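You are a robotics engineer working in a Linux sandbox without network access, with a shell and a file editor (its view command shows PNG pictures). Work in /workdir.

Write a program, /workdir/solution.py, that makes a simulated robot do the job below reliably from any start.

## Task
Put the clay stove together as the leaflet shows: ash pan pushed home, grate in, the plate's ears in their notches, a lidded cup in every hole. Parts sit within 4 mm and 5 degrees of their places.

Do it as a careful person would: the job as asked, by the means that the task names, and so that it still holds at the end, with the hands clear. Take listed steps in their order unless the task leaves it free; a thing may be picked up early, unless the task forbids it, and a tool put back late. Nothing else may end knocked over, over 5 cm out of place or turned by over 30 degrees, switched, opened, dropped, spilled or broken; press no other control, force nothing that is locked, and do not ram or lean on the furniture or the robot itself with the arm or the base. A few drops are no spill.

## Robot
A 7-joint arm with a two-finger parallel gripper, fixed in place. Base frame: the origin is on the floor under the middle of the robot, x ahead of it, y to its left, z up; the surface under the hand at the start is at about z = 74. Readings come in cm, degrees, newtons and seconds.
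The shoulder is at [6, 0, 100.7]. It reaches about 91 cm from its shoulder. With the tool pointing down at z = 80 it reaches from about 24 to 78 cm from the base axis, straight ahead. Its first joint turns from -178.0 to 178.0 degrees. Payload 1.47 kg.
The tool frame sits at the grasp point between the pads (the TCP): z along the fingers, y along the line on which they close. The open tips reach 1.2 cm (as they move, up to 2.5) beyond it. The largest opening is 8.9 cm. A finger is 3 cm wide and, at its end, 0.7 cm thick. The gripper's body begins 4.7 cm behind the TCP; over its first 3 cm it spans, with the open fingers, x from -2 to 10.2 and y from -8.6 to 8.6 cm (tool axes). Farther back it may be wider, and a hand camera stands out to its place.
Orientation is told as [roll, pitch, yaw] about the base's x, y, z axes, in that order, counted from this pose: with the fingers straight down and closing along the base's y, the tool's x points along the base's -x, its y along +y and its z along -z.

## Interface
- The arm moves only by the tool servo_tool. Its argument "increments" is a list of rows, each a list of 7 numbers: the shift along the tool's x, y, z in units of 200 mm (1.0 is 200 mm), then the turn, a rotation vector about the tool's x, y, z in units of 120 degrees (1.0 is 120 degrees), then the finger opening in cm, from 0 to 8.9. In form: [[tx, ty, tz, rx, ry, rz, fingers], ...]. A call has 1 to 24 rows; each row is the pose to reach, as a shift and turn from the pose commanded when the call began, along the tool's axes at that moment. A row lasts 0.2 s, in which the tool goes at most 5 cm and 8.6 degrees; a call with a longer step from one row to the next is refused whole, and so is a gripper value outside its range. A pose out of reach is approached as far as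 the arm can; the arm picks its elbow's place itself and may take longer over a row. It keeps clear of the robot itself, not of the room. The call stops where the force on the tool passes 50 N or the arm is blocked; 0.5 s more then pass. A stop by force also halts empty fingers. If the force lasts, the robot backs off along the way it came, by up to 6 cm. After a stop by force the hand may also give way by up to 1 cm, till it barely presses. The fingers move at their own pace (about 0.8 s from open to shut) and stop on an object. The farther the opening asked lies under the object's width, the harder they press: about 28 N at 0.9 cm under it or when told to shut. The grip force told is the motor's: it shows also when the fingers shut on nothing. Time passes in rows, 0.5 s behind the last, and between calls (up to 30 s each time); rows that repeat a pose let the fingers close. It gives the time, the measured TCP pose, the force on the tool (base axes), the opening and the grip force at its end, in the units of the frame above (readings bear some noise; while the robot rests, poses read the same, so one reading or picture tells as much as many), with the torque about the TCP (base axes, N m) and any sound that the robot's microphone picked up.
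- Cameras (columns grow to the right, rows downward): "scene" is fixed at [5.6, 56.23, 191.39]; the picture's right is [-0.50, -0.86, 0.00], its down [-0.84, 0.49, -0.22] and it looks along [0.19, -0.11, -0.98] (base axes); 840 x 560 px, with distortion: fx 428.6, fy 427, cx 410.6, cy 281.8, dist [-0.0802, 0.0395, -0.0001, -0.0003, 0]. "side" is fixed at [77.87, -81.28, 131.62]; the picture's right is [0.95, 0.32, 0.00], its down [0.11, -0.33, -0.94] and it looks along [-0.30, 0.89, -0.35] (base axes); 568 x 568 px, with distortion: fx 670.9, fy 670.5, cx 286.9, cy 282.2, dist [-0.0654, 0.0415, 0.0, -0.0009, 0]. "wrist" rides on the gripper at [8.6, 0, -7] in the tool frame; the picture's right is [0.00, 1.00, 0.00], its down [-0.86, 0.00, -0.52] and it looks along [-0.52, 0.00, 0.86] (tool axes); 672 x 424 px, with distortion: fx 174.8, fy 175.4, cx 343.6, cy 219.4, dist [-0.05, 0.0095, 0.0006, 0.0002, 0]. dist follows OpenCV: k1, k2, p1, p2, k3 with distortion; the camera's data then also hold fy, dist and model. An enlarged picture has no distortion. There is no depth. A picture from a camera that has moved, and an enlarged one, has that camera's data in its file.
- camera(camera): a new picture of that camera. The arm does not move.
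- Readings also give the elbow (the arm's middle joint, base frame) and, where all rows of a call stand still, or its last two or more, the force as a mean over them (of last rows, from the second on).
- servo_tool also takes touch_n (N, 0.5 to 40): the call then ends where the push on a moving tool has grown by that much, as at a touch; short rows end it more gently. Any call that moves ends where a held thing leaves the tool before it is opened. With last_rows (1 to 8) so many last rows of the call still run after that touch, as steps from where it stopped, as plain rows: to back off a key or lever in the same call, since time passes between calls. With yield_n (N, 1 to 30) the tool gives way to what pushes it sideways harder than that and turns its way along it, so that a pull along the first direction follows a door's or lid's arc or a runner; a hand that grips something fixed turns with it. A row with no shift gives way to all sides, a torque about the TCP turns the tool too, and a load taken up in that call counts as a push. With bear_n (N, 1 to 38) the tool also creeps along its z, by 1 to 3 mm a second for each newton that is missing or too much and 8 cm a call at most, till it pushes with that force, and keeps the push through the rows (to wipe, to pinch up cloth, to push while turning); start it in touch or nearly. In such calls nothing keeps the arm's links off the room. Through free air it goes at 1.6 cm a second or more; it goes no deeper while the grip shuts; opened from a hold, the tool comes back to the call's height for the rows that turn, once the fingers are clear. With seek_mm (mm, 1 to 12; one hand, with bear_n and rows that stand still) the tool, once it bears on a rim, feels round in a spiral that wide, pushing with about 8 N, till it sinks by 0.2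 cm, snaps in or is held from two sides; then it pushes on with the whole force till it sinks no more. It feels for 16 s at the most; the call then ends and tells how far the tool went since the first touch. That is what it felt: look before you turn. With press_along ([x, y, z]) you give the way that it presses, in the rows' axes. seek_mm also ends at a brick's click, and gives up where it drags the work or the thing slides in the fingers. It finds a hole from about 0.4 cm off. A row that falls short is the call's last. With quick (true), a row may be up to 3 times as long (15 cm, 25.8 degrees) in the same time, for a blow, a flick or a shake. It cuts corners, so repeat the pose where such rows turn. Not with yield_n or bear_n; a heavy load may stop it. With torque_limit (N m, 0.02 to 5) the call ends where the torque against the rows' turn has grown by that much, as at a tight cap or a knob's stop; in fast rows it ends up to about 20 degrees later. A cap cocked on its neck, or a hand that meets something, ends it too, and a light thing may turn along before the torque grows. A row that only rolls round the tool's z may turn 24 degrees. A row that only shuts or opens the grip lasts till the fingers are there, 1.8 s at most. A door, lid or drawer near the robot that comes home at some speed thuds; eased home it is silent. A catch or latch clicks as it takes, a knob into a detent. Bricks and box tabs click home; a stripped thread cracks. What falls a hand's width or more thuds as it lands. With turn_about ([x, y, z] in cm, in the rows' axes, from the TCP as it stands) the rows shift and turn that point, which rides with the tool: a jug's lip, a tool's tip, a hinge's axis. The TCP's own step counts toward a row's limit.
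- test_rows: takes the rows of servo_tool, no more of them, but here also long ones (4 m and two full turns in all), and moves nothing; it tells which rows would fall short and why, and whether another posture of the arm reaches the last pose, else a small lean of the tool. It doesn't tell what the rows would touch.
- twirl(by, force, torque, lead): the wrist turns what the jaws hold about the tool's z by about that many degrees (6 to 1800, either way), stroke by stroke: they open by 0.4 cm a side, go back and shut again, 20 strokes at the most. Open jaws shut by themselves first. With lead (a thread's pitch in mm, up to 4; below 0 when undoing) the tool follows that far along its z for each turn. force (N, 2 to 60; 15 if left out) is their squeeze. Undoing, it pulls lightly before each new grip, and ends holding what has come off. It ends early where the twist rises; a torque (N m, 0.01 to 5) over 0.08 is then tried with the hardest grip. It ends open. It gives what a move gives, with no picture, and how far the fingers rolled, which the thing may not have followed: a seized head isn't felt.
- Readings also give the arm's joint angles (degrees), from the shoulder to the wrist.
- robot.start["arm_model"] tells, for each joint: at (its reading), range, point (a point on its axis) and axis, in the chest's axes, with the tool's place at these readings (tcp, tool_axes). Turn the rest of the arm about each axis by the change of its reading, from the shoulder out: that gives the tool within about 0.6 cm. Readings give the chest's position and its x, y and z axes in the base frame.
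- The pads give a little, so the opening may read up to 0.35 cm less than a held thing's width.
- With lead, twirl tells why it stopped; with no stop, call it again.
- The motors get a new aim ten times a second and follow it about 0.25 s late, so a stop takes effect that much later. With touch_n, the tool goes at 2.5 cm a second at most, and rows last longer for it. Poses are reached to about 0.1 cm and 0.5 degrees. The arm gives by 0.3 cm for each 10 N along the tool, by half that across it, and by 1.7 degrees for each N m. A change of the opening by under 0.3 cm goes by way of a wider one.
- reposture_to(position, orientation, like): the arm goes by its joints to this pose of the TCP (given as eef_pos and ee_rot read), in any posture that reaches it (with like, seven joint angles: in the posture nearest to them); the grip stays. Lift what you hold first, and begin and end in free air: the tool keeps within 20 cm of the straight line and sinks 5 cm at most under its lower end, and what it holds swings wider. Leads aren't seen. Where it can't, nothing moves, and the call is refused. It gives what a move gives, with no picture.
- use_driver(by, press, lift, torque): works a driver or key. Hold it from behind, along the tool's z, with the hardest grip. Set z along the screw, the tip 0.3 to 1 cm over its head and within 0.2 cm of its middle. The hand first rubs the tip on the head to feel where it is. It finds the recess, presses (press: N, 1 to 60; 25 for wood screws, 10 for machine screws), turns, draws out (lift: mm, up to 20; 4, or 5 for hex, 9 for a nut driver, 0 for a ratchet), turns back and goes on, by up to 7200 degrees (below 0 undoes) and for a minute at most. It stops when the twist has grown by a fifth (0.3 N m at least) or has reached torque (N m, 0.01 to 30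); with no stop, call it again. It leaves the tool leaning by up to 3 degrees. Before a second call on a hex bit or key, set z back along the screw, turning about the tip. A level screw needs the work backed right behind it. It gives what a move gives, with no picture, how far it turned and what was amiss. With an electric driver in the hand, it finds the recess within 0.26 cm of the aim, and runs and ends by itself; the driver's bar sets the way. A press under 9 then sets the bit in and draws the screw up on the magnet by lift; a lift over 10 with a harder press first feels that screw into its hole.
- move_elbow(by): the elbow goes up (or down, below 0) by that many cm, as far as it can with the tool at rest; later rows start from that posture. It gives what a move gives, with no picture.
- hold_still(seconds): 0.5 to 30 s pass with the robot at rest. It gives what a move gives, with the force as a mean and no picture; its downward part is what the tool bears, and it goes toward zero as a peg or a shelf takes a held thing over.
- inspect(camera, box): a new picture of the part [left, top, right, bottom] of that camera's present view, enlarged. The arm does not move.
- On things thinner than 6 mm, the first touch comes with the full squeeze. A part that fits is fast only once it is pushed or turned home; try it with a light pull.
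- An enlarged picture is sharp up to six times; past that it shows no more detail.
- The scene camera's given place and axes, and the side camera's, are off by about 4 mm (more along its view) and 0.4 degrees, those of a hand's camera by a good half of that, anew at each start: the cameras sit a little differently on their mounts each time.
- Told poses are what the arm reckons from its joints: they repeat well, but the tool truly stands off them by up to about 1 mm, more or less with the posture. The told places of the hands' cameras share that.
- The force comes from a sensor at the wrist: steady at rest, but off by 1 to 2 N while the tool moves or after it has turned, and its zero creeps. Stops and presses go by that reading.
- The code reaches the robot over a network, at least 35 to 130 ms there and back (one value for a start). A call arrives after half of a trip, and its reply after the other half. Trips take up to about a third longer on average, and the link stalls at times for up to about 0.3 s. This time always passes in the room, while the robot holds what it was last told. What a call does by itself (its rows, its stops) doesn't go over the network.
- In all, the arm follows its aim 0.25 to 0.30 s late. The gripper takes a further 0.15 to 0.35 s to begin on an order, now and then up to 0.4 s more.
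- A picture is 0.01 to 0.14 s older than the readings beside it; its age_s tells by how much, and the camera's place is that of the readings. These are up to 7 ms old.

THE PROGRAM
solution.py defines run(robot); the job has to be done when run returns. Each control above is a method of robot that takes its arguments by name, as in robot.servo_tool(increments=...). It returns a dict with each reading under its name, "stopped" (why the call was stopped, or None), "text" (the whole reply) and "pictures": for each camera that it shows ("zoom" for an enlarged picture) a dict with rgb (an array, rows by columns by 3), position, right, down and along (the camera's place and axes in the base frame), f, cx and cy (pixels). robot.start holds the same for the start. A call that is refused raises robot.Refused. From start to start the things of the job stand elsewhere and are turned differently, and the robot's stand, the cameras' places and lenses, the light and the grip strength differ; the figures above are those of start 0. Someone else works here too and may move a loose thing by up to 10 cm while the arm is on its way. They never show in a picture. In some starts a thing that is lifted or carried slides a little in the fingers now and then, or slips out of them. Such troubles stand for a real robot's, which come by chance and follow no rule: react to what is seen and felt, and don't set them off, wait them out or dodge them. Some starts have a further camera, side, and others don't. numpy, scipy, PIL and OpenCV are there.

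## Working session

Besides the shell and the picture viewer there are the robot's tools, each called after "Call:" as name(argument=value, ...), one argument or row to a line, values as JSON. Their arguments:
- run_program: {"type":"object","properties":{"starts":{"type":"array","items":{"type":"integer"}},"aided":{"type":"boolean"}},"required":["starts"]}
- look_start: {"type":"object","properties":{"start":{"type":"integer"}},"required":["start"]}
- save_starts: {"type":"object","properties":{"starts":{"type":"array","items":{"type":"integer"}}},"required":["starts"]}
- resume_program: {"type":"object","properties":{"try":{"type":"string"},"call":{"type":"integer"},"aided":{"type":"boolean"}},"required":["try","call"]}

Start 0 reads:
time_s: 0.0
eef_pos: [47.59, 24.26, 110.43]
ee_rot: [0.0, 0.0, -0.1]
force: [0.0, 0.0, 0.0]
torque: [0.0, 0.0, 0.0]
grip_width: 8.89
finger_force: 0.0
joint angles: [25.5, 1.1, 4.8, 93.1, -0.1, 85.7, -149.6]
elbow: [11.0, 2.92, 129.89]
chest position: [0.0, -0.01, 100.71]
chest axes: [[1.0, 0.0, 0.0], [0.0, 1.0, 0.0], [0.0, 0.0, 1.0]]
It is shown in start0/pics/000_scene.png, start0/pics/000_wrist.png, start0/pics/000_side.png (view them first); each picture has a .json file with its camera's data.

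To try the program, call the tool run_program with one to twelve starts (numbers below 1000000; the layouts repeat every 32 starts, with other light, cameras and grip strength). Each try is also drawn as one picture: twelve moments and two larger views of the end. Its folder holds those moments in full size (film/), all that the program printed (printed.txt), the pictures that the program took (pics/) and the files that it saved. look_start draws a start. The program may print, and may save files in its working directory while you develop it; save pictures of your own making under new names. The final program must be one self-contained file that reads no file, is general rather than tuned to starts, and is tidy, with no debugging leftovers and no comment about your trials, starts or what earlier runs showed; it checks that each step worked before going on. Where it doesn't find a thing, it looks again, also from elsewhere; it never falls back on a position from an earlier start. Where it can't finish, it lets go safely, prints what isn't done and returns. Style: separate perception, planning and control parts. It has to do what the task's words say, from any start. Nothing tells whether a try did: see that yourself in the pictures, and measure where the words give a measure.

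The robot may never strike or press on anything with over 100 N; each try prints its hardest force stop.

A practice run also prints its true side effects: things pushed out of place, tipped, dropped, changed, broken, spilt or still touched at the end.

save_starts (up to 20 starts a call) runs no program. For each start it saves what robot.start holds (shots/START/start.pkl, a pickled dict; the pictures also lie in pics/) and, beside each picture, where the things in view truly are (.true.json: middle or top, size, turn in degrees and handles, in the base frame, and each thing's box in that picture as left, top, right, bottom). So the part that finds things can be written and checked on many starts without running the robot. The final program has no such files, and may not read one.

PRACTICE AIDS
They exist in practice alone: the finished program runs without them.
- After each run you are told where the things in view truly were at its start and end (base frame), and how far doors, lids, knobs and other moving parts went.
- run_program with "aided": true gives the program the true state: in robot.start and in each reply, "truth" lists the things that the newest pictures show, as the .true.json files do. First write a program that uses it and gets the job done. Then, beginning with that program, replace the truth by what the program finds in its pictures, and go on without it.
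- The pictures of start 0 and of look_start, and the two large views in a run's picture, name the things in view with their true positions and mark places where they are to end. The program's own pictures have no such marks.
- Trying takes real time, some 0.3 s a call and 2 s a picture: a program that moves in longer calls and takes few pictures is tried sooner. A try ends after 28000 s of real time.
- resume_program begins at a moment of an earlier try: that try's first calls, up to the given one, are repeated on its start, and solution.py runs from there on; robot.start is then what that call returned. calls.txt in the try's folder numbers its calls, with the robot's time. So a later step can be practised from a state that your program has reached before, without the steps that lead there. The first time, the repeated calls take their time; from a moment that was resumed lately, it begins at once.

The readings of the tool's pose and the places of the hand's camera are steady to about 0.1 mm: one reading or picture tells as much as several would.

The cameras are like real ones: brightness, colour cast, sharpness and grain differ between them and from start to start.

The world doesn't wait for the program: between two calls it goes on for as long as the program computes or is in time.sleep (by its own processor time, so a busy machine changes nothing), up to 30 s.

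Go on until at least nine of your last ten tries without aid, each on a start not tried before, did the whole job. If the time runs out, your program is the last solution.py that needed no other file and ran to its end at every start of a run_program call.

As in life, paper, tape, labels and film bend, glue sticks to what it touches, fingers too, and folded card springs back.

```bash
cd /workdir; ls -laR . | head -50; cat start0/pics/*.json; nproc; free -g; python3 -c "import cv2, scipy, numpy; print(cv2.__version__, scipy.__version__, numpy.__version__)"; python3 --version
```

```text
.:
total 16
drwxr-xr-x  4 agent agent 4096 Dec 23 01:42 .
drwxr-xr-x 22 root  root  4096 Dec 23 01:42 ..
drwxr-xr-x  2 agent agent 4096 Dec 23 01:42 pics
drwxr-xr-x  3 agent agent 4096 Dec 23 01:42 start0

./pics:
total 8
drwxr-xr-x 2 agent agent 4096 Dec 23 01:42 .
drwxr-xr-x 4 agent agent 4096 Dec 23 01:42 ..

./start0:
total 12
drwxr-xr-x 3 agent agent 4096 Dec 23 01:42 .
drwxr-xr-x 4 agent agent 4096 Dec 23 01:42 ..
drwxr-xr-x 2 agent agent 4096 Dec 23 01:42 pics

./start0/pics:
total 1596
drwxr-xr-x 2 agent agent   4096 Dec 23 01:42 .
drwxr-xr-x 3 agent agent   4096 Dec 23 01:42 ..
-rw-r--r-- 1 agent agent    273 Jan  1  1970 000_scene.json
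-rw-r--r-- 1 agent agent 692739 Jan  1  1970 000_scene.png
-rw-r--r-- 1 agent agent    272 Jan  1  1970 000_side.json
-rw-r--r-- 1 agent agent 514412 Jan  1  1970 000_side.png
-rw-r--r-- 1 agent agent    271 Jan  1  1970 000_wrist.json
-rw-r--r-- 1 agent agent 400215 Jan  1  1970 000_wrist.png
{"position": [5.6, 56.23, 191.39], "right": [-0.5017, -0.865, 0.0], "down": [-0.8437, 0.4894, -0.2205], "along": [0.1907, -0.1106, -0.9754], "f": 428.6, "cx": 410.6, "cy": 281.8, "fy": 427.0, "dist": [-0.0802, 0.0395, -0.0001, -0.0003, 0], "model": "radial", "age_s": 0.02}{"position": [77.87, -81.28, 131.62], "right": [0.9465, 0.3226, 0.0], "down": [0.1128, -0.3309, -0.9369], "along": [-0.3023, 0.8868, -0.3496], "f": 670.9, "cx": 286.9, "cy": 282.2, "fy": 670.5, "dist": [-0.0654, 0.0415, 0.0, -0.0009, 0], "model": "radial", "age_s": 0.026}{"position": [39.04, 24.36, 117.52], "right": [0.0011, 1.0, -0.0009], "down": [0.8554, -0.0004, 0.5179], "along": [0.5179, -0.0014, -0.8554], "f": 174.8, "cx": 343.6, "cy": 219.4, "fy": 175.4, "dist": [-0.05, 0.0095, 0.0006, 0.0002, 0], "model": "radial", "age_s": 0.021}2
               total        used        free      shared  buff/cache   available
Mem:               3           0           3           0           0           3
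Swap:              0           0           0
4.12.0 1.16.1 2.3.5
Python 3.13.15
```

View /workdir/start0/pics/000_scene.png

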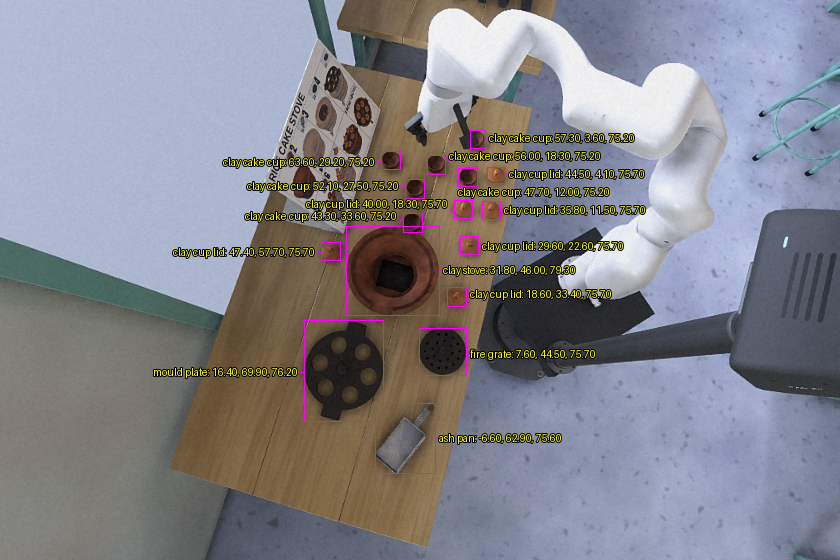

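View /workdir/start0/pics/000_wrist.png

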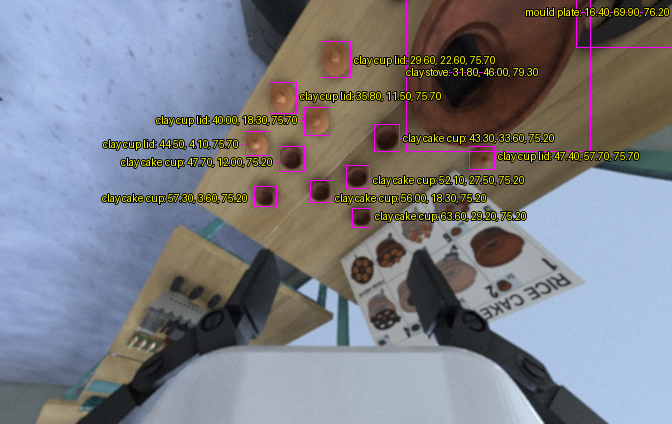

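View /workdir/start0/pics/000_side.png

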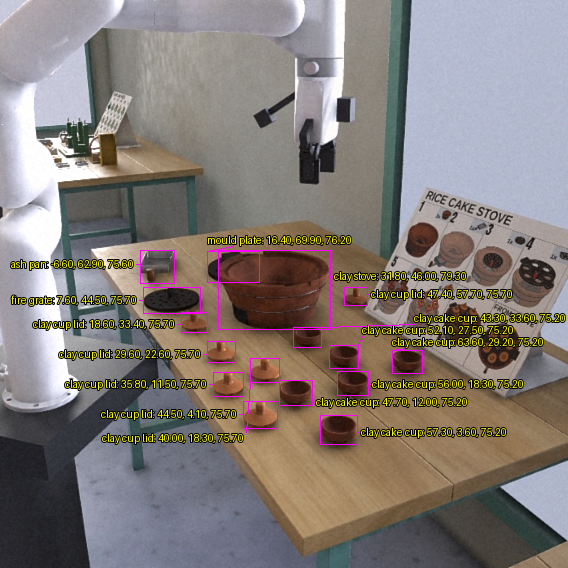

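Call:
save_starts(
  starts=[0,1,2,3,4,5,6,7,8,9,10,11,12,13,14,15,16,17,18,19],
)

```text
shots/0: start.pkl, pics/000_scene.true.json, pics/000_wrist.true.json, pics/000_side.true.json
shots/1: start.pkl, pics/000_scene.true.json, pics/000_wrist.true.json, pics/000_side.true.json
shots/2: start.pkl, pics/000_scene.true.json, pics/000_wrist.true.json, pics/000_side.true.json
shots/3: start.pkl, pics/000_scene.true.json, pics/000_wrist.true.json, pics/000_side.true.json
shots/4: start.pkl, pics/000_scene.true.json, pics/000_wrist.true.json, pics/000_side.true.json
shots/5: start.pkl, pics/000_scene.true.json, pics/000_wrist.true.json, pics/000_side.true.json
shots/6: start.pkl, pics/000_scene.true.json, pics/000_wrist.true.json, pics/000_side.true.json
shots/7: start.pkl, pics/000_scene.true.json, pics/000_wrist.true.json, pics/000_side.true.json
shots/8: start.pkl, pics/000_scene.true.json, pics/000_wrist.true.json, pics/000_side.true.json
shots/9: start.pkl, pics/000_scene.true.json, pics/000_wrist.true.json, pics/000_side.true.json
shots/10: start.pkl, pics/000_scene.true.json, pics/000_wrist.true.json, pics/000_side.true.json
shots/11: start.pkl, pics/000_scene.true.json, pics/000_wrist.true.json, pics/000_side.true.json
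shots/12: start.pkl, pics/000_scene.true.json, pics/000_wrist.true.json, pics/000_side.true.json
shots/13: start.pkl, pics/000_scene.true.json, pics/000_wrist.true.json, pics/000_side.true.json
shots/14: start.pkl, pics/000_scene.true.json, pics/000_wrist.true.json, pics/000_side.true.json
shots/15: start.pkl, pics/000_scene.true.json, pics/000_wrist.true.json, pics/000_side.true.json
shots/16: start.pkl, pics/000_scene.true.json, pics/000_wrist.true.json, pics/000_side.true.json
shots/17: start.pkl, pics/000_scene.true.json, pics/000_wrist.true.json, pics/000_side.true.json
shots/18: start.pkl, pics/000_scene.true.json, pics/000_wrist.true.json, pics/000_side.true.json
shots/19: start.pkl, pics/000_scene.true.json, pics/000_wrist.true.json, pics/000_side.true.json
```

```bash
cd /workdir; ls -R shots | head -40; cat shots/0/pics/*scene.true.json
```

```text
shots:
0
1
10
11
12
13
14
15
16
17
18
19
2
3
4
5
6
7
8
9

shots/0:
pics
start.pkl

shots/0/pics:
000_scene.json
000_scene.png
000_scene.true.json
000_side.json
000_side.png
000_side.true.json
000_wrist.json
000_wrist.png
000_wrist.true.json

shots/1:
pics
start.pkl
{"time_s": 0.0, "things": [{"name": "clay stove", "centre": [31.8, 46.0, 79.3], "size": [23.8, 23.8, 10.6], "yaw": -45.0, "tilt": 0, "foot_top_z": [74.0, 84.6], "box": [346, 226, 439, 315]}, {"name": "ash pan", "centre": [-6.6, 62.9, 75.6], "size": [7.4, 19.4, 3.2], "yaw": 21.0, "tilt": 0, "foot_top_z": [74.0, 77.2], "box": [375, 403, 435, 473]}, {"name": "fire grate", "centre": [7.6, 44.5, 75.7], "size": [12.6, 12.6, 3.4], "yaw": -43.0, "tilt": 0, "foot_top_z": [74.0, 77.4], "box": [419, 328, 466, 375]}, {"name": "mould plate", "centre": [16.4, 69.9, 76.2], "size": [26.2, 21.0, 4.4], "yaw": -45.0, "tilt": 0, "foot_top_z": [74.0, 78.4], "box": [304, 320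, 383, 421]}, {"name": "clay cake cup", "centre": [63.6, 29.2, 75.2], "size": [5.4, 5.4, 2.4], "yaw": 45.0, "tilt": 0, "foot_top_z": [74.0, 76.4], "box": [381, 151, 400, 169]}, {"name": "clay cup lid", "centre": [47.4, 57.7, 75.7], "size": [5.3, 5.3, 3.4], "yaw": -153.0, "tilt": 0, "foot_top_z": [74.0, 77.3], "box": [321, 242, 340, 260]}, {"name": "clay cake cup", "centre": [52.1, 27.5, 75.2], "size": [5.4, 5.4, 2.4], "yaw": -113.0, "tilt": 0, "foot_top_z": [74.0, 76.4], "box": [405, 179, 424, 198]}, {"name": "clay cup lid", "centre": [40.0, 18.3, 75.7], "size": [5.3, 5.3, 3.4], "yaw": -142.0, "tilt": 0, "foot_top_z": [74.0, 77.3], "box": [454, 200, 472, 218]}, {"name": "clay cake cup", "centre": [47.7, 12.0, 75.2], "size": [5.4, 5.4, 2.4], "yaw": 48.0, "tilt": 0, "foot_top_z": [74.0, 76.4], "box": [458, 168, 477, 186]}, {"name": "clay cup lid", "centre": [44.5, 4.1, 75.7], "size": [5.3, 5.3, 3.4], "yaw": 48.0, "tilt": 0, "foot_top_z": [74.0, 77.3], "box": [487, 167, 505, 183]}, {"name": "clay cake cup", "centre": [43.3, 33.6, 75.2], "size": [5.4, 5.4, 2.4], "yaw": -26.0, "tilt": 0, "foot_top_z": [74.0, 76.4], "box": [403, 213, 422, 232]}, {"name": "clay cup lid", "centre": [35.8, 11.5, 75.7], "size": [5.3, 5.3, 3.4], "yaw": -136.0, "tilt": 0, "foot_top_z": [74.0, 77.3], "box": [482, 201, 500, 219]}, {"name": "clay cake cup", "centre": [57.3, 3.6, 75.2], "size": [5.4, 5.4, 2.4], "yaw": 49.0, "tilt": 0, "foot_top_z": [74.0, 76.4], "box": [470, 130, 485, 148]}, {"name": "clay cup lid", "centre": [18.6, 33.4, 75.7], "size": [5.3, 5.3, 3.4], "yaw": -90.0, "tilt": 0, "foot_top_z": [74.0, 77.3], "box": [447, 287, 466, 306]}, {"name": "clay cake cup", "centre": [56.0, 18.3, 75.2], "size": [5.4, 5.4, 2.4], "yaw": -65.0, "tilt": 0, "foot_top_z": [74.0, 76.4], "box": [427, 155, 445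, 174]}, {"name": "clay cup lid", "centre": [29.6, 22.6, 75.7], "size": [5.3, 5.3, 3.4], "yaw": -123.0, "tilt": 0, "foot_top_z": [74.0, 77.3], "box": [460, 236, 478, 254]}]}
```

Call:
save_starts(
  starts=[20,21,22,23,24,25,26,27,28,29,30,31,32,33,64,1000],
)

```text
shots/20: start.pkl, pics/000_scene.true.json, pics/000_wrist.true.json, pics/000_side.true.json
shots/21: start.pkl, pics/000_scene.true.json, pics/000_wrist.true.json, pics/000_side.true.json
shots/22: start.pkl, pics/000_scene.true.json, pics/000_wrist.true.json, pics/000_side.true.json
shots/23: start.pkl, pics/000_scene.true.json, pics/000_wrist.true.json, pics/000_side.true.json
shots/24: start.pkl, pics/000_scene.true.json, pics/000_wrist.true.json, pics/000_side.true.json
shots/25: start.pkl, pics/000_scene.true.json, pics/000_wrist.true.json, pics/000_side.true.json
shots/26: start.pkl, pics/000_scene.true.json, pics/000_wrist.true.json, pics/000_side.true.json
shots/27: start.pkl, pics/000_scene.true.json, pics/000_wrist.true.json, pics/000_side.true.json
shots/28: start.pkl, pics/000_scene.true.json, pics/000_wrist.true.json, pics/000_side.true.json
shots/29: start.pkl, pics/000_scene.true.json, pics/000_wrist.true.json, pics/000_side.true.json
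shots/30: start.pkl, pics/000_scene.true.json, pics/000_wrist.true.json, pics/000_side.true.json
shots/31: start.pkl, pics/000_scene.true.json, pics/000_wrist.true.json, pics/000_side.true.json
shots/32: start.pkl, pics/000_scene.true.json, pics/000_wrist.true.json, pics/000_side.true.json
shots/33: start.pkl, pics/000_scene.true.json, pics/000_wrist.true.json, pics/000_side.true.json
shots/64: start.pkl, pics/000_scene.true.json, pics/000_wrist.true.json, pics/000_side.true.json
shots/1000: start.pkl, pics/000_scene.true.json, pics/000_wrist.true.json, pics/000_side.true.json
```

```bash
cd /workdir; python3 -c "
import pickle,json
s=pickle.load(open('shots/0/start.pkl','rb'))
for k,v in s.items():
    if k!='pictures': print(k,repr(v))
for k,v in s['pictures'].items(): print(k,{a:(b if a!='rgb' else b.shape) for a,b in v.items()})
import glob
for i in sorted(int(x.split('/')[1]) for x in glob.glob('shots/*')):
    s=pickle.load(open(f'shots/{i}/start.pkl','rb'))
    t=json.load(open(f'shots/{i}/pics/000_scene.true.json'))['things']
    print(i,s['eef_pos'],s['ee_rot'],list(s['pictures']),s['pictures']['scene']['position'],s['pictures']['scene']['f'], [k for k in s if 'chest' in k] and s[[k for k in s if 'chest' in k][0]])
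    seen=set()
    for o in t:
        if o['name'] not in seen:
            print('   ',o['name'],sum(p['name']==o['name'] for p in t),o['centre'],o['size'],o['yaw'],o['foot_top_z'], {k:v for k,v in o.items() if k not in ('name','centre','size','yaw','foot_top_z','box','tilt')} or '')
        seen.add(o['name'])
"
```

```text
stopped None
text 'time_s: 0.0\neef_pos: [47.59, 24.26, 110.43]\nee_rot: [0.0, 0.0, -0.1]\nforce: [0.0, 0.0, 0.0]\ntorque: [0.0, 0.0, 0.0]\ngrip_width: 8.89\nfinger_force: 0.0\njoint angles: [25.5, 1.1, 4.8, 93.1, -0.1, 85.7, -149.6]\nelbow: [11.0, 2.92, 129.89]\nchest position: [0.0, -0.01, 100.71]\nchest axes: [[1.0, 0.0, 0.0], [0.0, 1.0, 0.0], [0.0, 0.0, 1.0]]'
time_s 0.0
eef_pos [47.59, 24.26, 110.43]
ee_rot [0.0, 0.0, -0.1]
force [0.0, 0.0, 0.0]
torque [0.0, 0.0, 0.0]
grip_width 8.89
finger_force 0.0
joint angles [25.5, 1.1, 4.8, 93.1, -0.1, 85.7, -149.6]
elbow [11.0, 2.92, 129.89]
chest position [0.0, -0.01, 100.71]
chest axes [[1.0, 0.0, 0.0], [0.0, 1.0, 0.0], [0.0, 0.0, 1.0]]
arm_model {'at': [25.49, 1.1, 4.83, 93.12, -0.09, 85.73, -149.62], 'range': [[-175.0, 175.0], [-116.0, 118.0], [-175.0, 175.0], [-3.0, 181.0], [-175.0, 175.0], [-95.0, 178.0], [-175.0, 175.0]], 'point': [[6.0, 0.0, 0.0], [6.0, 0.0, 0.0], [6.51, 0.24, 29.29], [11.04, 2.89, 29.19], [41.02, 20.42, 34.41], [41.02, 20.42, 34.41], [47.59, 24.26, 24.71]], 'axis': [[0.0, 0.0, 1.0], [-0.4303, 0.9027, 0.0], [0.0173, 0.0082, 0.9998], [-0.5048, 0.8632, 0.0016], [0.8608, 0.5036, -0.0735], [-0.5049, 0.8632, 0.0001], [0.0007, 0.0006, -1.0]], 'slides': [False, False, False, False, False, False, False], 'tcp': [47.6, 24.27, 9.73], 'tool_axes': [[-1.0, 0.0009, -0.0007], [0.0009, 1.0, 0.0006], [0.0007, 0.0006, -1.0]]}
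scene {'position': array([  5.6 ,  56.23, 191.39]), 'right': array([-0.5017, -0.865 ,  0.    ]), 'down': array([-0.8437,  0.4894, -0.2205]), 'along': array([ 0.1907, -0.1106, -0.9754]), 'f': 428.6, 'cx': 410.6, 'cy': 281.8, 'fy': 427.0, 'dist': array([-0.0802,  0.0395, -0.0001, -0.0003,  0.    ]), 'model': 'radial', 'age_s': 0.02, 'rgb': (560, 840, 3)}
wrist {'position': array([ 39.04,  24.36, 117.52]), 'right': array([ 1.1e-03,  1.0e+00, -9.0e-04]), 'down': array([ 8.554e-01, -4.000e-04,  5.179e-01]), 'along': array([ 0.5179, -0.0014, -0.8554]), 'f': 174.8, 'cx': 343.6, 'cy': 219.4, 'fy': 175.4, 'dist': array([-0.05  ,  0.0095,  0.0006,  0.0002,  0.    ]), 'model': 'radial', 'age_s': 0.021, 'rgb': (424, 672, 3)}
side {'position': array([ 77.87, -81.28, 131.62]), 'right': array([0.9465, 0.3226, 0.    ]), 'down': array([ 0.1128, -0.3309, -0.9369]), 'along': array([-0.3023,  0.8868, -0.3496]), 'f': 670.9, 'cx': 286.9, 'cy': 282.2, 'fy': 670.5, 'dist': array([-0.0654,  0.0415,  0.    , -0.0009,  0.    ]), 'model': 'radial', 'age_s': 0.026, 'rgb': (568, 568, 3)}
0 [47.59, 24.26, 110.43] [0.0, 0.0, -0.1] ['scene', 'wrist', 'side'] [  5.6   56.23 191.39] 428.6 [0.0, -0.01, 100.71]
    clay stove 1 [31.8, 46.0, 79.3] [23.8, 23.8, 10.6] -45.0 [74.0, 84.6] 
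    ash pan 1 [-6.6, 62.9, 75.6] [7.4, 19.4, 3.2] 21.0 [74.0, 77.2] 
    fire grate 1 [7.6, 44.5, 75.7] [12.6, 12.6, 3.4] -43.0 [74.0, 77.4] 
    mould plate 1 [16.4, 69.9, 76.2] [26.2, 21.0, 4.4] -45.0 [74.0, 78.4] 
    clay cake cup 6 [63.6, 29.2, 75.2] [5.4, 5.4, 2.4] 45.0 [74.0, 76.4] 
    clay cup lid 6 [47.4, 57.7, 75.7] [5.3, 5.3, 3.4] -153.0 [74.0, 77.3] 
1 [41.0, 34.2, 106.24] [0.0, 0.0, 0.0] ['scene', 'wrist', 'side'] [ 60.24  60.95 192.04] 682.8 [0.0, 0.0, 100.7]
    clay stove 1 [31.8, 46.0, 79.3] [23.8, 23.8, 10.6] -45.0 [74.0, 84.6] 
    ash pan 1 [-6.6, 65.4, 75.6] [7.4, 19.4, 3.2] 40.0 [74.0, 77.2] 
    fire grate 1 [9.6, 43.8, 75.7] [12.6, 12.6, 3.4] -48.0 [74.0, 77.4] 
    mould plate 1 [20.9, 78.8, 76.2] [26.2, 21.0, 4.4] -4.0 [74.0, 78.4] 
    clay cake cup 6 [42.7, 18.2, 75.2] [5.4, 5.4, 2.4] -45.0 [74.0, 76.4] 
    clay cup lid 6 [21.8, 27.8, 75.7] [5.3, 5.3, 3.4] -128.0 [74.0, 77.3] 
2 [34.46, 30.91, 112.55] [0.1, -0.1, 0.0] ['scene', 'wrist', 'side'] [ 18.29  -3.99 194.54] 416.0 [-0.0, 0.0, 100.7]
    clay stove 1 [50.0, 20.0, 79.3] [23.8, 23.8, 10.6] -90.0 [74.0, 84.6] 
    ash pan 1 [32.9, 62.3, 75.6] [7.4, 19.4, 3.2] -37.0 [74.0, 77.2] 
    fire grate 1 [33.2, 42.0, 75.7] [12.6, 12.6, 3.4] -79.0 [74.0, 77.4] 
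    mould plate 1 [61.7, 52.5, 76.2] [26.2, 21.0, 4.4] -146.0 [74.0, 78.4] 
    clay cake cup 6 [61.6, -3.1, 75.2] [5.4, 5.4, 2.4] -172.0 [74.0, 76.4] 
    clay cup lid 6 [30.7, 27.5, 75.7] [5.3, 5.3, 3.4] -5.0 [74.0, 77.3] 
3 [16.16, 32.5, 112.41] [0.0, 0.0, 0.0] ['scene', 'wrist', 'side'] [ 24.55  13.85 191.49] 501.2 [0.01, -0.02, 100.7]
    clay stove 1 [33.4, 53.0, 79.3] [23.8, 23.8, 10.6] -48.0 [74.0, 84.6] 
    ash pan 1 [-8.9, 67.7, 75.6] [7.4, 19.4, 3.2] -141.0 [74.0, 77.2] 
    fire grate 1 [6.8, 46.3, 75.7] [12.6, 12.6, 3.4] -138.0 [74.0, 77.4] 
    mould plate 1 [12.8, 78.7, 76.2] [26.2, 21.0, 4.4] 28.0 [74.0, 78.4] 
    clay cake cup 6 [62.9, 11.2, 75.2] [5.4, 5.4, 2.4] -97.0 [74.0, 76.4] 
    clay cup lid 6 [41.9, 30.3, 75.7] [5.3, 5.3, 3.4] -111.0 [74.0, 77.3] 
4 [46.2, 2.78, 110.83] [-0.1, 0.0, 0.0] ['scene', 'wrist', 'side'] [  2.36  27.68 191.72] 659.5 [0.0, 0.01, 100.71]
    clay stove 1 [31.8, 46.0, 79.3] [23.8, 23.8, 10.6] -45.0 [74.0, 84.6] 
    ash pan 1 [-5.5, 64.7, 75.6] [7.4, 19.4, 3.2] -139.0 [74.0, 77.2] 
    fire grate 1 [8.6, 49.0, 75.7] [12.6, 12.6, 3.4] -69.0 [74.0, 77.4] 
    mould plate 1 [16.8, 75.1, 76.2] [26.2, 21.0, 4.4] 139.0 [74.0, 78.4] 
    clay cake cup 6 [63.0, 24.0, 75.2] [5.4, 5.4, 2.4] -69.0 [74.0, 76.4] 
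    clay cup lid 6 [32.8, 13.4, 75.7] [5.3, 5.3, 3.4] -63.0 [74.0, 77.3] 
5 [25.21, -40.8, 111.57] [0.0, 0.0, 0.0] ['scene', 'wrist', 'side'] [ 20.94  -0.32 192.75] 628.7 [-0.01, -0.01, 100.7]
    clay stove 1 [55.0, 0.0, 79.3] [23.8, 23.8, 10.6] -90.0 [74.0, 84.6] 
    ash pan 1 [37.0, 39.7, 75.6] [7.4, 19.4, 3.2] -12.0 [74.0, 77.2] 
    fire grate 1 [36.7, 14.7, 75.7] [12.6, 12.6, 3.4] -94.0 [74.0, 77.4] 
    mould plate 1 [59.2, 42.6, 76.2] [26.2, 21.0, 4.4] -85.0 [74.0, 78.4] 
    clay cake cup 6 [63.4, -20.2, 75.2] [5.4, 5.4, 2.4] -62.0 [74.0, 76.4] 
    clay cup lid 6 [45.4, -17.8, 75.7] [5.3, 5.3, 3.4] -18.0 [74.0, 77.3] 
6 [36.74, -0.72, 110.53] [0.0, 0.0, 0.0] ['scene', 'wrist', 'side'] [  3.93  22.89 189.58] 620.1 [-0.02, -0.01, 100.71]
    clay stove 1 [31.7, 53.7, 79.3] [23.8, 23.8, 10.6] -45.0 [74.0, 84.6] 
    ash pan 1 [-4.1, 71.1, 75.6] [7.4, 19.4, 3.2] -138.0 [74.0, 77.2] 
    fire grate 1 [10.3, 48.6, 75.7] [12.6, 12.6, 3.4] -42.0 [74.0, 77.4] 
    mould plate 1 [17.5, 81.4, 76.2] [26.2, 21.0, 4.4] -142.0 [74.0, 78.4] 
    clay cake cup 6 [47.1, 44.8, 75.2] [5.4, 5.4, 2.4] 22.0 [74.0, 76.4] 
    clay cup lid 6 [53.0, 36.0, 75.7] [5.3, 5.3, 3.4] 131.0 [74.0, 77.3] 
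7 [37.74, -1.69, 107.33] [0.0, 0.0, -0.1] ['scene', 'wrist', 'side'] [ 20.02  41.01 194.29] 481.7 [-0.01, -0.01, 100.69]
    clay stove 1 [42.4, 49.5, 79.3] [23.8, 23.8, 10.6] -45.0 [74.0, 84.6] 
    ash pan 1 [3.1, 72.9, 75.6] [7.4, 19.4, 3.2] -128.0 [74.0, 77.2] 
    fire grate 1 [12.4, 48.0, 75.7] [12.6, 12.6, 3.4] 47.0 [74.0, 77.4] 
    mould plate 1 [30.7, 78.3, 76.2] [26.2, 21.0, 4.4] 40.0 [74.0, 78.4] 
    clay cake cup 6 [61.9, 39.5, 75.2] [5.4, 5.4, 2.4] -85.0 [74.0, 76.4] 
    clay cup lid 6 [34.2, 30.7, 75.7] [5.3, 5.3, 3.4] -42.0 [74.0, 77.3] 
8 [31.03, -36.15, 109.23] [0.0, 0.0, 0.0] ['scene', 'wrist', 'side'] [ 62.68 -63.98 189.96] 587.0 [0.02, 0.03, 100.72]
    clay stove 1 [51.6, -33.0, 79.3] [23.8, 23.8, 10.6] -141.0 [74.0, 84.6] 
    ash pan 1 [70.2, 7.5, 75.6] [7.4, 19.4, 3.2] -34.0 [74.0, 77.2] 
    fire grate 1 [56.2, -5.9, 75.7] [12.6, 12.6, 3.4] -140.0 [74.0, 77.4] 
    mould plate 1 [87.3, -15.2, 76.2] [26.2, 21.0, 4.4] -87.0 [74.0, 78.4] 
    clay cake cup 6 [47.1, -54.9, 75.2] [5.4, 5.4, 2.4] -159.0 [74.0, 76.4] 
    clay cup lid 6 [28.4, -45.1, 75.7] [5.3, 5.3, 3.4] -136.0 [74.0, 77.3] 
9 [46.15, 4.9, 106.11] [0.0, 0.0, 0.0] ['scene', 'wrist', 'side'] [ -3.93  24.86 222.02] 704.4 [-0.0, -0.0, 100.7]
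    clay stove 1 [39.7, 47.4, 79.3] [23.8, 23.8, 10.6] -45.0 [74.0, 84.6] 
    ash pan 1 [-1.4, 64.9, 75.6] [7.4, 19.4, 3.2] -146.0 [74.0, 77.2] 
    fire grate 1 [12.6, 50.1, 75.7] [12.6, 12.6, 3.4] -16.0 [74.0, 77.4] 
    mould plate 1 [23.0, 77.7, 76.2] [26.2, 21.0, 4.4] 8.0 [74.0, 78.4] 
    clay cake cup 6 [57.3, 35.2, 75.2] [5.4, 5.4, 2.4] -34.0 [74.0, 76.4] 
    clay cup lid 6 [47.4, 30.5, 75.7] [5.3, 5.3, 3.4] 81.0 [74.0, 77.3] 
10 [38.46, 7.49, 105.97] [0.1, 0.0, 0.1] ['scene', 'wrist', 'side'] [ 78.56  -0.39 192.65] 648.4 [0.02, -0.01, 100.69]
    clay stove 1 [50.0, 10.0, 79.3] [23.8, 23.8, 10.6] -90.0 [74.0, 84.6] 
    ash pan 1 [34.0, 53.2, 75.6] [7.4, 19.4, 3.2] -5.0 [74.0, 77.2] 
    fire grate 1 [31.5, 27.5, 75.7] [12.6, 12.6, 3.4] -89.0 [74.0, 77.4] 
    mould plate 1 [56.8, 36.0, 76.2] [26.2, 21.0, 4.4] -179.0 [74.0, 78.4] 
    clay cake cup 6 [62.2, -7.1, 75.2] [5.4, 5.4, 2.4] 60.0 [74.0, 76.4] 
    clay cup lid 6 [40.9, -7.2, 75.7] [5.3, 5.3, 3.4] -61.0 [74.0, 77.3] 
11 [27.08, 35.18, 108.24] [0.0, 0.0, 0.0] ['scene', 'wrist', 'side'] [ 17.85 -11.55 219.08] 704.4 [-0.0, -0.0, 100.7]
    clay stove 1 [45.3, 40.9, 79.3] [23.8, 23.8, 10.6] -44.0 [74.0, 84.6] 
    ash pan 1 [16.0, 56.4, 75.6] [7.4, 19.4, 3.2] 64.0 [74.0, 77.2] 
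    fire grate 1 [29.8, 26.7, 75.7] [12.6, 12.6, 3.4] -136.0 [74.0, 77.4] 
    mould plate 1 [33.8, 73.2, 76.2] [26.2, 21.0, 4.4] 140.0 [74.0, 78.4] 
    clay cake cup 6 [68.0, 34.4, 75.2] [5.4, 5.4, 2.4] 42.0 [74.0, 76.4] 
    clay cup lid 6 [73.7, 25.6, 75.7] [5.3, 5.3, 3.4] -97.0 [74.0, 77.3] 
12 [9.37, 41.62, 107.86] [0.0, 0.0, 0.0] ['scene', 'wrist', 'side'] [ 33.25   5.27 192.94] 532.7 [-0.01, 0.0, 100.69]
    clay stove 1 [38.0, 48.4, 79.3] [23.8, 23.8, 10.6] -47.0 [74.0, 84.6] 
    ash pan 1 [-3.0, 75.2, 75.6] [7.4, 19.4, 3.2] -131.0 [74.0, 77.2] 
    fire grate 1 [10.0, 58.2, 75.7] [12.6, 12.6, 3.4] 132.0 [74.0, 77.4] 
    mould plate 1 [24.9, 76.5, 76.2] [26.2, 21.0, 4.4] 39.0 [74.0, 78.4] 
    clay cake cup 6 [31.1, 28.9, 75.2] [5.4, 5.4, 2.4] -62.0 [74.0, 76.4] 
    clay cup lid 6 [41.6, 14.1, 75.7] [5.3, 5.3, 3.4] -122.0 [74.0, 77.3] 
13 [25.99, 30.22, 107.33] [0.0, 0.0, 0.0] ['scene', 'wrist', 'side'] [ 21.69  13.95 191.86] 642.3 [0.0, -0.0, 100.71]
    clay stove 1 [45.7, 38.8, 79.3] [23.8, 23.8, 10.6] -38.0 [74.0, 84.6] 
    ash pan 1 [9.0, 66.1, 75.6] [7.4, 19.4, 3.2] -137.0 [74.0, 77.2] 
    fire grate 1 [20.8, 50.3, 75.7] [12.6, 12.6, 3.4] 133.0 [74.0, 77.4] 
    mould plate 1 [35.1, 71.7, 76.2] [26.2, 21.0, 4.4] 143.0 [74.0, 78.4] 
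    clay cake cup 6 [63.8, 28.3, 75.2] [5.4, 5.4, 2.4] -48.0 [74.0, 76.4] 
    clay cup lid 6 [48.6, 15.9, 75.7] [5.3, 5.3, 3.4] -143.0 [74.0, 77.3] 
14 [25.07, 38.81, 102.94] [0.0, 0.0, -0.1] ['scene', 'wrist', 'side'] [ 21.06   9.23 185.95] 583.8 [-0.0, -0.0, 100.69]
    clay stove 1 [36.5, 48.5, 79.3] [23.8, 23.8, 10.6] -41.0 [74.0, 84.6] 
    ash pan 1 [-1.1, 67.0, 75.6] [7.4, 19.4, 3.2] 37.0 [74.0, 77.2] 
    fire grate 1 [13.2, 46.1, 75.7] [12.6, 12.6, 3.4] -49.0 [74.0, 77.4] 
    mould plate 1 [24.1, 78.0, 76.2] [26.2, 21.0, 4.4] 149.0 [74.0, 78.4] 
    clay cake cup 6 [66.3, 14.1, 75.2] [5.4, 5.4, 2.4] 156.0 [74.0, 76.4] 
    clay cup lid 6 [52.3, 27.6, 75.7] [5.3, 5.3, 3.4] 134.0 [74.0, 77.3] 
15 [39.17, -1.1, 112.6] [0.0, 0.0, -0.1] ['scene', 'wrist', 'side'] [ -8.31  30.27 188.66] 587.6 [-0.0, 0.0, 100.7]
    clay stove 1 [35.4, 49.5, 79.3] [23.8, 23.8, 10.6] -45.0 [74.0, 84.6] 
    ash pan 1 [-1.1, 60.7, 75.6] [7.4, 19.4, 3.2] 46.0 [74.0, 77.2] 
    fire grate 1 [12.1, 47.5, 75.7] [12.6, 12.6, 3.4] -52.0 [74.0, 77.4] 
    mould plate 1 [11.5, 79.9, 76.2] [26.2, 21.0, 4.4] 27.0 [74.0, 78.4] 
    clay cake cup 6 [44.7, 22.9, 75.2] [5.4, 5.4, 2.4] 60.0 [74.0, 76.4] 
    clay cup lid 6 [31.3, 24.1, 75.7] [5.3, 5.3, 3.4] -38.0 [74.0, 77.3] 
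16 [45.11, -27.8, 104.76] [0.0, 0.0, 0.1] ['scene', 'wrist', 'side'] [ 67.46  50.57 194.54] 489.2 [0.0, 0.0, 100.71]
    clay stove 1 [50.0, 15.0, 79.3] [23.8, 23.8, 10.6] -90.0 [74.0, 84.6] 
    ash pan 1 [38.2, 64.5, 75.6] [7.4, 19.4, 3.2] 10.0 [74.0, 77.2] 
    fire grate 1 [31.8, 37.5, 75.7] [12.6, 12.6, 3.4] -15.0 [74.0, 77.4] 
    mould plate 1 [69.3, 47.0, 76.2] [26.2, 21.0, 4.4] 32.0 [74.0, 78.4] 
    clay cake cup 6 [59.2, -6.7, 75.2] [5.4, 5.4, 2.4] -73.0 [74.0, 76.4] 
    clay cup lid 6 [38.0, -31.7, 75.7] [5.3, 5.3, 3.4] -134.0 [74.0, 77.3] 
17 [39.63, 23.08, 109.49] [0.0, 0.0, 0.0] ['scene', 'wrist', 'side'] [ -7.61  45.88 192.77] 453.8 [-0.03, -0.0, 100.7]
    clay stove 1 [35.2, 43.8, 79.3] [23.8, 23.8, 10.6] -45.0 [74.0, 84.6] 
    ash pan 1 [-8.2, 62.3, 75.6] [7.4, 19.4, 3.2] 16.0 [74.0, 77.2] 
    fire grate 1 [10.7, 49.8, 75.7] [12.6, 12.6, 3.4] -22.0 [74.0, 77.4] 
    mould plate 1 [20.9, 73.9, 76.2] [26.2, 21.0, 4.4] 151.0 [74.0, 78.4] 
    clay cake cup 6 [48.3, 30.2, 75.2] [5.4, 5.4, 2.4] 8.0 [74.0, 76.4] 
    clay cup lid 6 [23.7, 27.3, 75.7] [5.3, 5.3, 3.4] -126.0 [74.0, 77.3] 
18 [24.65, 33.97, 105.55] [0.0, 0.0, 0.0] ['scene', 'wrist', 'side'] [ 20.05   7.72 189.75] 514.7 [-0.01, -0.0, 100.67]
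    clay stove 1 [38.0, 48.3, 79.3] [23.8, 23.8, 10.6] -49.0 [74.0, 84.6] 
    ash pan 1 [4.1, 64.4, 75.6] [7.4, 19.4, 3.2] 40.0 [74.0, 77.2] 
    fire grate 1 [17.1, 41.7, 75.7] [12.6, 12.6, 3.4] -48.0 [74.0, 77.4] 
    mould plate 1 [27.4, 78.4, 76.2] [26.2, 21.0, 4.4] 140.0 [74.0, 78.4] 
    clay cake cup 6 [57.1, 38.1, 75.2] [5.4, 5.4, 2.4] -63.0 [74.0, 76.4] 
    clay cup lid 6 [47.3, 30.5, 75.7] [5.3, 5.3, 3.4] 18.0 [74.0, 77.3] 
19 [21.59, -45.78, 107.98] [0.0, 0.0, 0.0] ['scene', 'wrist', 'side'] [ 47.84 -58.32 195.82] 699.8 [-0.01, 0.0, 100.69]
    clay stove 1 [38.9, -38.9, 79.3] [23.8, 23.8, 10.6] -135.0 [74.0, 84.6] 
    ash pan 1 [55.6, 0.8, 75.6] [7.4, 19.4, 3.2] -44.0 [74.0, 77.2] 
    fire grate 1 [42.7, -18.1, 75.7] [12.6, 12.6, 3.4] -139.0 [74.0, 77.4] 
    mould plate 1 [75.0, -29.0, 76.2] [26.2, 21.0, 4.4] -146.0 [74.0, 78.4] 
    clay cake cup 6 [25.5, -51.0, 75.2] [5.4, 5.4, 2.4] -149.0 [74.0, 76.4] 
    clay cup lid 6 [21.4, -59.8, 75.7] [5.3, 5.3, 3.4] -158.0 [74.0, 77.3] 
20 [42.67, -0.53, 104.05] [0.0, 0.1, 0.0] ['scene', 'wrist', 'side'] [ 79.42  45.8  186.4 ] 529.1 [0.02, -0.02, 100.71]
    clay stove 1 [55.0, 20.0, 79.3] [23.8, 23.8, 10.6] -90.0 [74.0, 84.6] 
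    ash pan 1 [41.1, 59.3, 75.6] [7.4, 19.4, 3.2] -12.0 [74.0, 77.2] 
    fire grate 1 [42.7, 37.7, 75.7] [12.6, 12.6, 3.4] -91.0 [74.0, 77.4] 
    mould plate 1 [65.3, 56.8, 76.2] [26.2, 21.0, 4.4] -7.0 [74.0, 78.4] 
    clay cake cup 6 [65.4, 2.8, 75.2] [5.4, 5.4, 2.4] -110.0 [74.0, 76.4] 
    clay cup lid 6 [50.0, -14.2, 75.7] [5.3, 5.3, 3.4] 5.0 [74.0, 77.3] 
21 [39.17, -1.89, 107.4] [0.1, -0.1, 0.0] ['scene', 'wrist', 'side'] [ 18.77 -26.74 188.53] 438.8 [0.01, -0.0, 100.7]
    clay stove 1 [55.0, 0.0, 79.3] [23.8, 23.8, 10.6] -90.0 [74.0, 84.6] 
    ash pan 1 [37.2, 40.9, 75.6] [7.4, 19.4, 3.2] -4.0 [74.0, 77.2] 
    fire grate 1 [37.9, 15.8, 75.7] [12.6, 12.6, 3.4] -87.0 [74.0, 77.4] 
    mould plate 1 [63.3, 30.6, 76.2] [26.2, 21.0, 4.4] 23.0 [74.0, 78.4] 
    clay cake cup 6 [63.6, -21.1, 75.2] [5.4, 5.4, 2.4] -73.0 [74.0, 76.4] 
    clay cup lid 6 [36.8, 4.2, 75.7] [5.3, 5.3, 3.4] 165.0 [74.0, 77.3] 
22 [39.82, 35.63, 103.65] [0.0, 0.0, 0.0] ['scene', 'wrist', 'side'] [ 67.37  -9.29 190.53] 549.4 [0.01, -0.01, 100.71]
    clay stove 1 [49.7, 21.1, 79.3] [23.8, 23.8, 10.6] -90.0 [74.0, 84.6] 
    ash pan 1 [34.0, 61.5, 75.6] [7.4, 19.4, 3.2] 2.0 [74.0, 77.2] 
    fire grate 1 [29.7, 34.6, 75.7] [12.6, 12.6, 3.4] 0.0 [74.0, 77.4] 
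    mould plate 1 [60.6, 52.8, 76.2] [26.2, 21.0, 4.4] 25.0 [74.0, 78.4] 
    clay cake cup 6 [52.4, -3.5, 75.2] [5.4, 5.4, 2.4] -147.0 [74.0, 76.4] 
    clay cup lid 6 [40.5, 3.9, 75.7] [5.3, 5.3, 3.4] -64.0 [74.0, 77.3] 
23 [44.06, 14.21, 103.47] [0.1, -0.1, 0.1] ['scene', 'wrist', 'side'] [ 10.57  29.05 195.77] 633.1 [-0.0, -0.02, 100.7]
    clay stove 1 [31.9, 44.5, 79.3] [23.8, 23.8, 10.6] -47.0 [74.0, 84.6] 
    ash pan 1 [-9.4, 60.6, 75.6] [7.4, 19.4, 3.2] 47.0 [74.0, 77.2] 
    fire grate 1 [8.5, 60.4, 75.7] [12.6, 12.6, 3.4] -41.0 [74.0, 77.4] 
    mould plate 1 [28.5, 78.7, 76.2] [26.2, 21.0, 4.4] 50.0 [74.0, 78.4] 
    clay cake cup 6 [39.0, 21.2, 75.2] [5.4, 5.4, 2.4] -40.0 [74.0, 76.4] 
    clay cup lid 6 [10.0, 38.8, 75.7] [5.3, 5.3, 3.4] -91.0 [74.0, 77.3] 
24 [15.07, -50.83, 105.54] [0.1, 0.1, 0.1] ['scene', 'wrist', 'side'] [  8.38  -4.13 191.47] 683.8 [-0.01, -0.0, 100.71]
    clay stove 1 [42.5, -12.8, 79.3] [23.8, 23.8, 10.6] -84.0 [74.0, 84.6] 
    ash pan 1 [29.1, 31.3, 75.6] [7.4, 19.4, 3.2] 159.0 [74.0, 77.2] 
    fire grate 1 [29.8, 7.4, 75.7] [12.6, 12.6, 3.4] -80.0 [74.0, 77.4] 
    mould plate 1 [60.6, 28.2, 76.2] [26.2, 21.0, 4.4] -106.0 [74.0, 78.4] 
    clay cake cup 6 [42.9, -32.8, 75.2] [5.4, 5.4, 2.4] -93.0 [74.0, 76.4] 
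    clay cup lid 6 [34.1, -32.3, 75.7] [5.3, 5.3, 3.4] 114.0 [74.0, 77.3] 
25 [43.13, 26.11, 105.62] [0.0, 0.0, 0.0] ['scene', 'wrist', 'side'] [ 20.16 -10.93 191.8 ] 451.2 [-0.01, -0.0, 100.7]
    clay stove 1 [50.5, 16.6, 79.3] [23.8, 23.8, 10.6] -89.0 [74.0, 84.6] 
    ash pan 1 [30.2, 58.9, 75.6] [7.4, 19.4, 3.2] -1.0 [74.0, 77.2] 
    fire grate 1 [33.4, 35.7, 75.7] [12.6, 12.6, 3.4] -84.0 [74.0, 77.4] 
    mould plate 1 [61.9, 51.7, 76.2] [26.2, 21.0, 4.4] 52.0 [74.0, 78.4] 
    clay cake cup 6 [58.8, -9.0, 75.2] [5.4, 5.4, 2.4] 85.0 [74.0, 76.4] 
    clay cup lid 6 [36.3, -10.4, 75.7] [5.3, 5.3, 3.4] -112.0 [74.0, 77.3] 
26 [44.12, 6.93, 109.66] [0.0, 0.0, 0.0] ['scene', 'wrist', 'side'] [ 17.13 -34.03 190.42] 518.6 [-0.02, -0.01, 100.71]
    clay stove 1 [54.3, -11.2, 79.3] [23.8, 23.8, 10.6] -87.0 [74.0, 84.6] 
    ash pan 1 [40.2, 35.1, 75.6] [7.4, 19.4, 3.2] 159.0 [74.0, 77.2] 
    fire grate 1 [39.4, 8.0, 75.7] [12.6, 12.6, 3.4] -72.0 [74.0, 77.4] 
    mould plate 1 [65.1, 23.6, 76.2] [26.2, 21.0, 4.4] 76.0 [74.0, 78.4] 
    clay cake cup 6 [64.9, -30.0, 75.2] [5.4, 5.4, 2.4] -91.0 [74.0, 76.4] 
    clay cup lid 6 [35.5, -18.1, 75.7] [5.3, 5.3, 3.4] 107.0 [74.0, 77.3] 
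27 [35.67, -33.27, 102.32] [0.0, 0.0, 0.0] ['scene', 'wrist', 'side'] [ 20.25   5.49 189.7 ] 704.4 [-0.0, -0.01, 100.71]
    clay stove 1 [56.6, 3.7, 79.3] [23.8, 23.8, 10.6] -90.0 [74.0, 84.6] 
    ash pan 1 [44.9, 38.0, 75.6] [7.4, 19.4, 3.2] -4.0 [74.0, 77.2] 
    fire grate 1 [36.6, 13.3, 75.7] [12.6, 12.6, 3.4] -92.0 [74.0, 77.4] 
    mould plate 1 [75.1, 31.2, 76.2] [26.2, 21.0, 4.4] 4.0 [74.0, 78.4] 
    clay cake cup 6 [61.8, -16.6, 75.2] [5.4, 5.4, 2.4] -174.0 [74.0, 76.4] 
    clay cup lid 6 [49.3, -36.9, 75.7] [5.3, 5.3, 3.4] 158.0 [74.0, 77.3] 
28 [41.75, -16.45, 104.21] [-0.2, -0.1, 0.0] ['scene', 'wrist', 'side'] [ 67.79  21.58 192.78] 492.0 [0.0, -0.01, 100.72]
    clay stove 1 [50.8, 3.5, 79.3] [23.8, 23.8, 10.6] -93.0 [74.0, 84.6] 
    ash pan 1 [30.1, 39.4, 75.6] [7.4, 19.4, 3.2] 10.0 [74.0, 77.2] 
    fire grate 1 [31.8, 20.6, 75.7] [12.6, 12.6, 3.4] -92.0 [74.0, 77.4] 
    mould plate 1 [56.6, 39.5, 76.2] [26.2, 21.0, 4.4] -73.0 [74.0, 78.4] 
    clay cake cup 6 [37.3, -26.8, 75.2] [5.4, 5.4, 2.4] -174.0 [74.0, 76.4] 
    clay cup lid 6 [27.9, -8.1, 75.7] [5.3, 5.3, 3.4] 86.0 [74.0, 77.3] 
29 [39.13, -2.26, 112.17] [0.0, 0.0, 0.0] ['scene', 'wrist', 'side'] [ 82.09   6.6  189.6 ] 700.7 [0.02, 0.0, 100.71]
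    clay stove 1 [50.0, 10.0, 79.3] [23.8, 23.8, 10.6] -90.0 [74.0, 84.6] 
    ash pan 1 [31.5, 47.8, 75.6] [7.4, 19.4, 3.2] -172.0 [74.0, 77.2] 
    fire grate 1 [32.1, 25.4, 75.7] [12.6, 12.6, 3.4] -88.0 [74.0, 77.4] 
    mould plate 1 [52.7, 42.2, 76.2] [26.2, 21.0, 4.4] 92.0 [74.0, 78.4] 
    clay cake cup 6 [60.3, -9.9, 75.2] [5.4, 5.4, 2.4] 42.0 [74.0, 76.4] 
    clay cup lid 6 [44.2, -7.7, 75.7] [5.3, 5.3, 3.4] -160.0 [74.0, 77.3] 
30 [46.97, -13.93, 104.77] [0.0, 0.0, 0.1] ['scene', 'wrist', 'side'] [ 56.76  34.72 196.96] 433.5 [-0.01, -0.0, 100.7]
    clay stove 1 [60.0, 10.0, 79.3] [23.8, 23.8, 10.6] -90.0 [74.0, 84.6] 
    ash pan 1 [45.0, 57.2, 75.6] [7.4, 19.4, 3.2] 1.0 [74.0, 77.2] 
    fire grate 1 [50.9, 32.6, 75.7] [12.6, 12.6, 3.4] -93.0 [74.0, 77.4] 
    mould plate 1 [77.4, 40.4, 76.2] [26.2, 21.0, 4.4] 117.0 [74.0, 78.4] 
    clay cake cup 6 [48.4, -36.2, 75.2] [5.4, 5.4, 2.4] 83.0 [74.0, 76.4] 
    clay cup lid 6 [52.3, -11.2, 75.7] [5.3, 5.3, 3.4] 150.0 [74.0, 77.3] 
31 [28.3, 27.42, 104.08] [0.1, -0.1, 0.0] ['scene', 'wrist', 'side'] [ 54.76   2.34 198.48] 495.4 [0.02, 0.0, 100.69]
    clay stove 1 [50.0, 20.0, 79.3] [23.8, 23.8, 10.6] -90.0 [74.0, 84.6] 
    ash pan 1 [31.7, 63.2, 75.6] [7.4, 19.4, 3.2] -25.0 [74.0, 77.2] 
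    fire grate 1 [33.6, 38.7, 75.7] [12.6, 12.6, 3.4] -94.0 [74.0, 77.4] 
    mould plate 1 [56.1, 47.8, 76.2] [26.2, 21.0, 4.4] -174.0 [74.0, 78.4] 
    clay cake cup 6 [56.2, 1.8, 75.2] [5.4, 5.4, 2.4] 19.0 [74.0, 76.4] 
    clay cup lid 6 [29.1, -27.2, 75.7] [5.3, 5.3, 3.4] -70.0 [74.0, 77.3] 
32 [45.0, 0.55, 106.55] [0.0, 0.0, 0.0] ['scene', 'wrist', 'side'] [ 34.68  34.12 194.34] 468.8 [-0.02, -0.01, 100.73]
    clay stove 1 [31.8, 46.0, 79.3] [23.8, 23.8, 10.6] -45.0 [74.0, 84.6] 
    ash pan 1 [-6.6, 62.9, 75.6] [7.4, 19.4, 3.2] 21.0 [74.0, 77.2] 
    fire grate 1 [7.6, 44.5, 75.7] [12.6, 12.6, 3.4] -43.0 [74.0, 77.4] 
    mould plate 1 [16.4, 69.9, 76.2] [26.2, 21.0, 4.4] -45.0 [74.0, 78.4] 
    clay cake cup 6 [63.6, 29.2, 75.2] [5.4, 5.4, 2.4] 45.0 [74.0, 76.4] 
    clay cup lid 6 [47.4, 57.7, 75.7] [5.3, 5.3, 3.4] -153.0 [74.0, 77.3] 
33 [34.44, 16.43, 109.82] [0.0, 0.0, 0.0] ['scene', 'wrist', 'side'] [ 43.88  62.53 230.42] 704.4 [-0.01, -0.01, 100.71]
    clay stove 1 [31.8, 46.0, 79.3] [23.8, 23.8, 10.6] -45.0 [74.0, 84.6] 
    ash pan 1 [-6.6, 65.4, 75.6] [7.4, 19.4, 3.2] 40.0 [74.0, 77.2] 
    fire grate 1 [9.6, 43.8, 75.7] [12.6, 12.6, 3.4] -48.0 [74.0, 77.4] 
    mould plate 1 [20.9, 78.8, 76.2] [26.2, 21.0, 4.4] -4.0 [74.0, 78.4] 
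    clay cake cup 6 [42.7, 18.2, 75.2] [5.4, 5.4, 2.4] -45.0 [74.0, 76.4] 
    clay cup lid 6 [21.8, 27.8, 75.7] [5.3, 5.3, 3.4] -128.0 [74.0, 77.3] 
64 [47.68, 21.88, 105.9] [-0.1, 0.0, -0.1] ['scene', 'wrist', 'side'] [-12.47  39.6  187.88] 467.8 [-0.0, 0.01, 100.69]
    clay stove 1 [31.8, 46.0, 79.3] [23.8, 23.8, 10.6] -45.0 [74.0, 84.6] 
    ash pan 1 [-6.6, 62.9, 75.6] [7.4, 19.4, 3.2] 21.0 [74.0, 77.2] 
    fire grate 1 [7.6, 44.5, 75.7] [12.6, 12.6, 3.4] -43.0 [74.0, 77.4] 
    mould plate 1 [16.4, 69.9, 76.2] [26.2, 21.0, 4.4] -45.0 [74.0, 78.4] 
    clay cake cup 6 [63.6, 29.2, 75.2] [5.4, 5.4, 2.4] 45.0 [74.0, 76.4] 
    clay cup lid 6 [47.4, 57.7, 75.7] [5.3, 5.3, 3.4] -153.0 [74.0, 77.3] 
1000 [41.5, -20.52, 110.1] [0.0, 0.0, -0.1] ['scene', 'wrist', 'side'] [ -2.65 -26.62 224.31] 563.1 [-0.01, -0.0, 100.7]
    clay stove 1 [51.6, -33.0, 79.3] [23.8, 23.8, 10.6] -141.0 [74.0, 84.6] 
    ash pan 1 [70.2, 7.5, 75.6] [7.4, 19.4, 3.2] -34.0 [74.0, 77.2] 
    fire grate 1 [56.2, -5.9, 75.7] [12.6, 12.6, 3.4] -140.0 [74.0, 77.4] 
    mould plate 1 [87.3, -15.2, 76.2] [26.2, 21.0, 4.4] -87.0 [74.0, 78.4] 
    clay cake cup 6 [47.1, -54.9, 75.2] [5.4, 5.4, 2.4] -159.0 [74.0, 76.4] 
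    clay cup lid 6 [28.4, -45.1, 75.7] [5.3, 5.3, 3.4] -136.0 [74.0, 77.3] 
```

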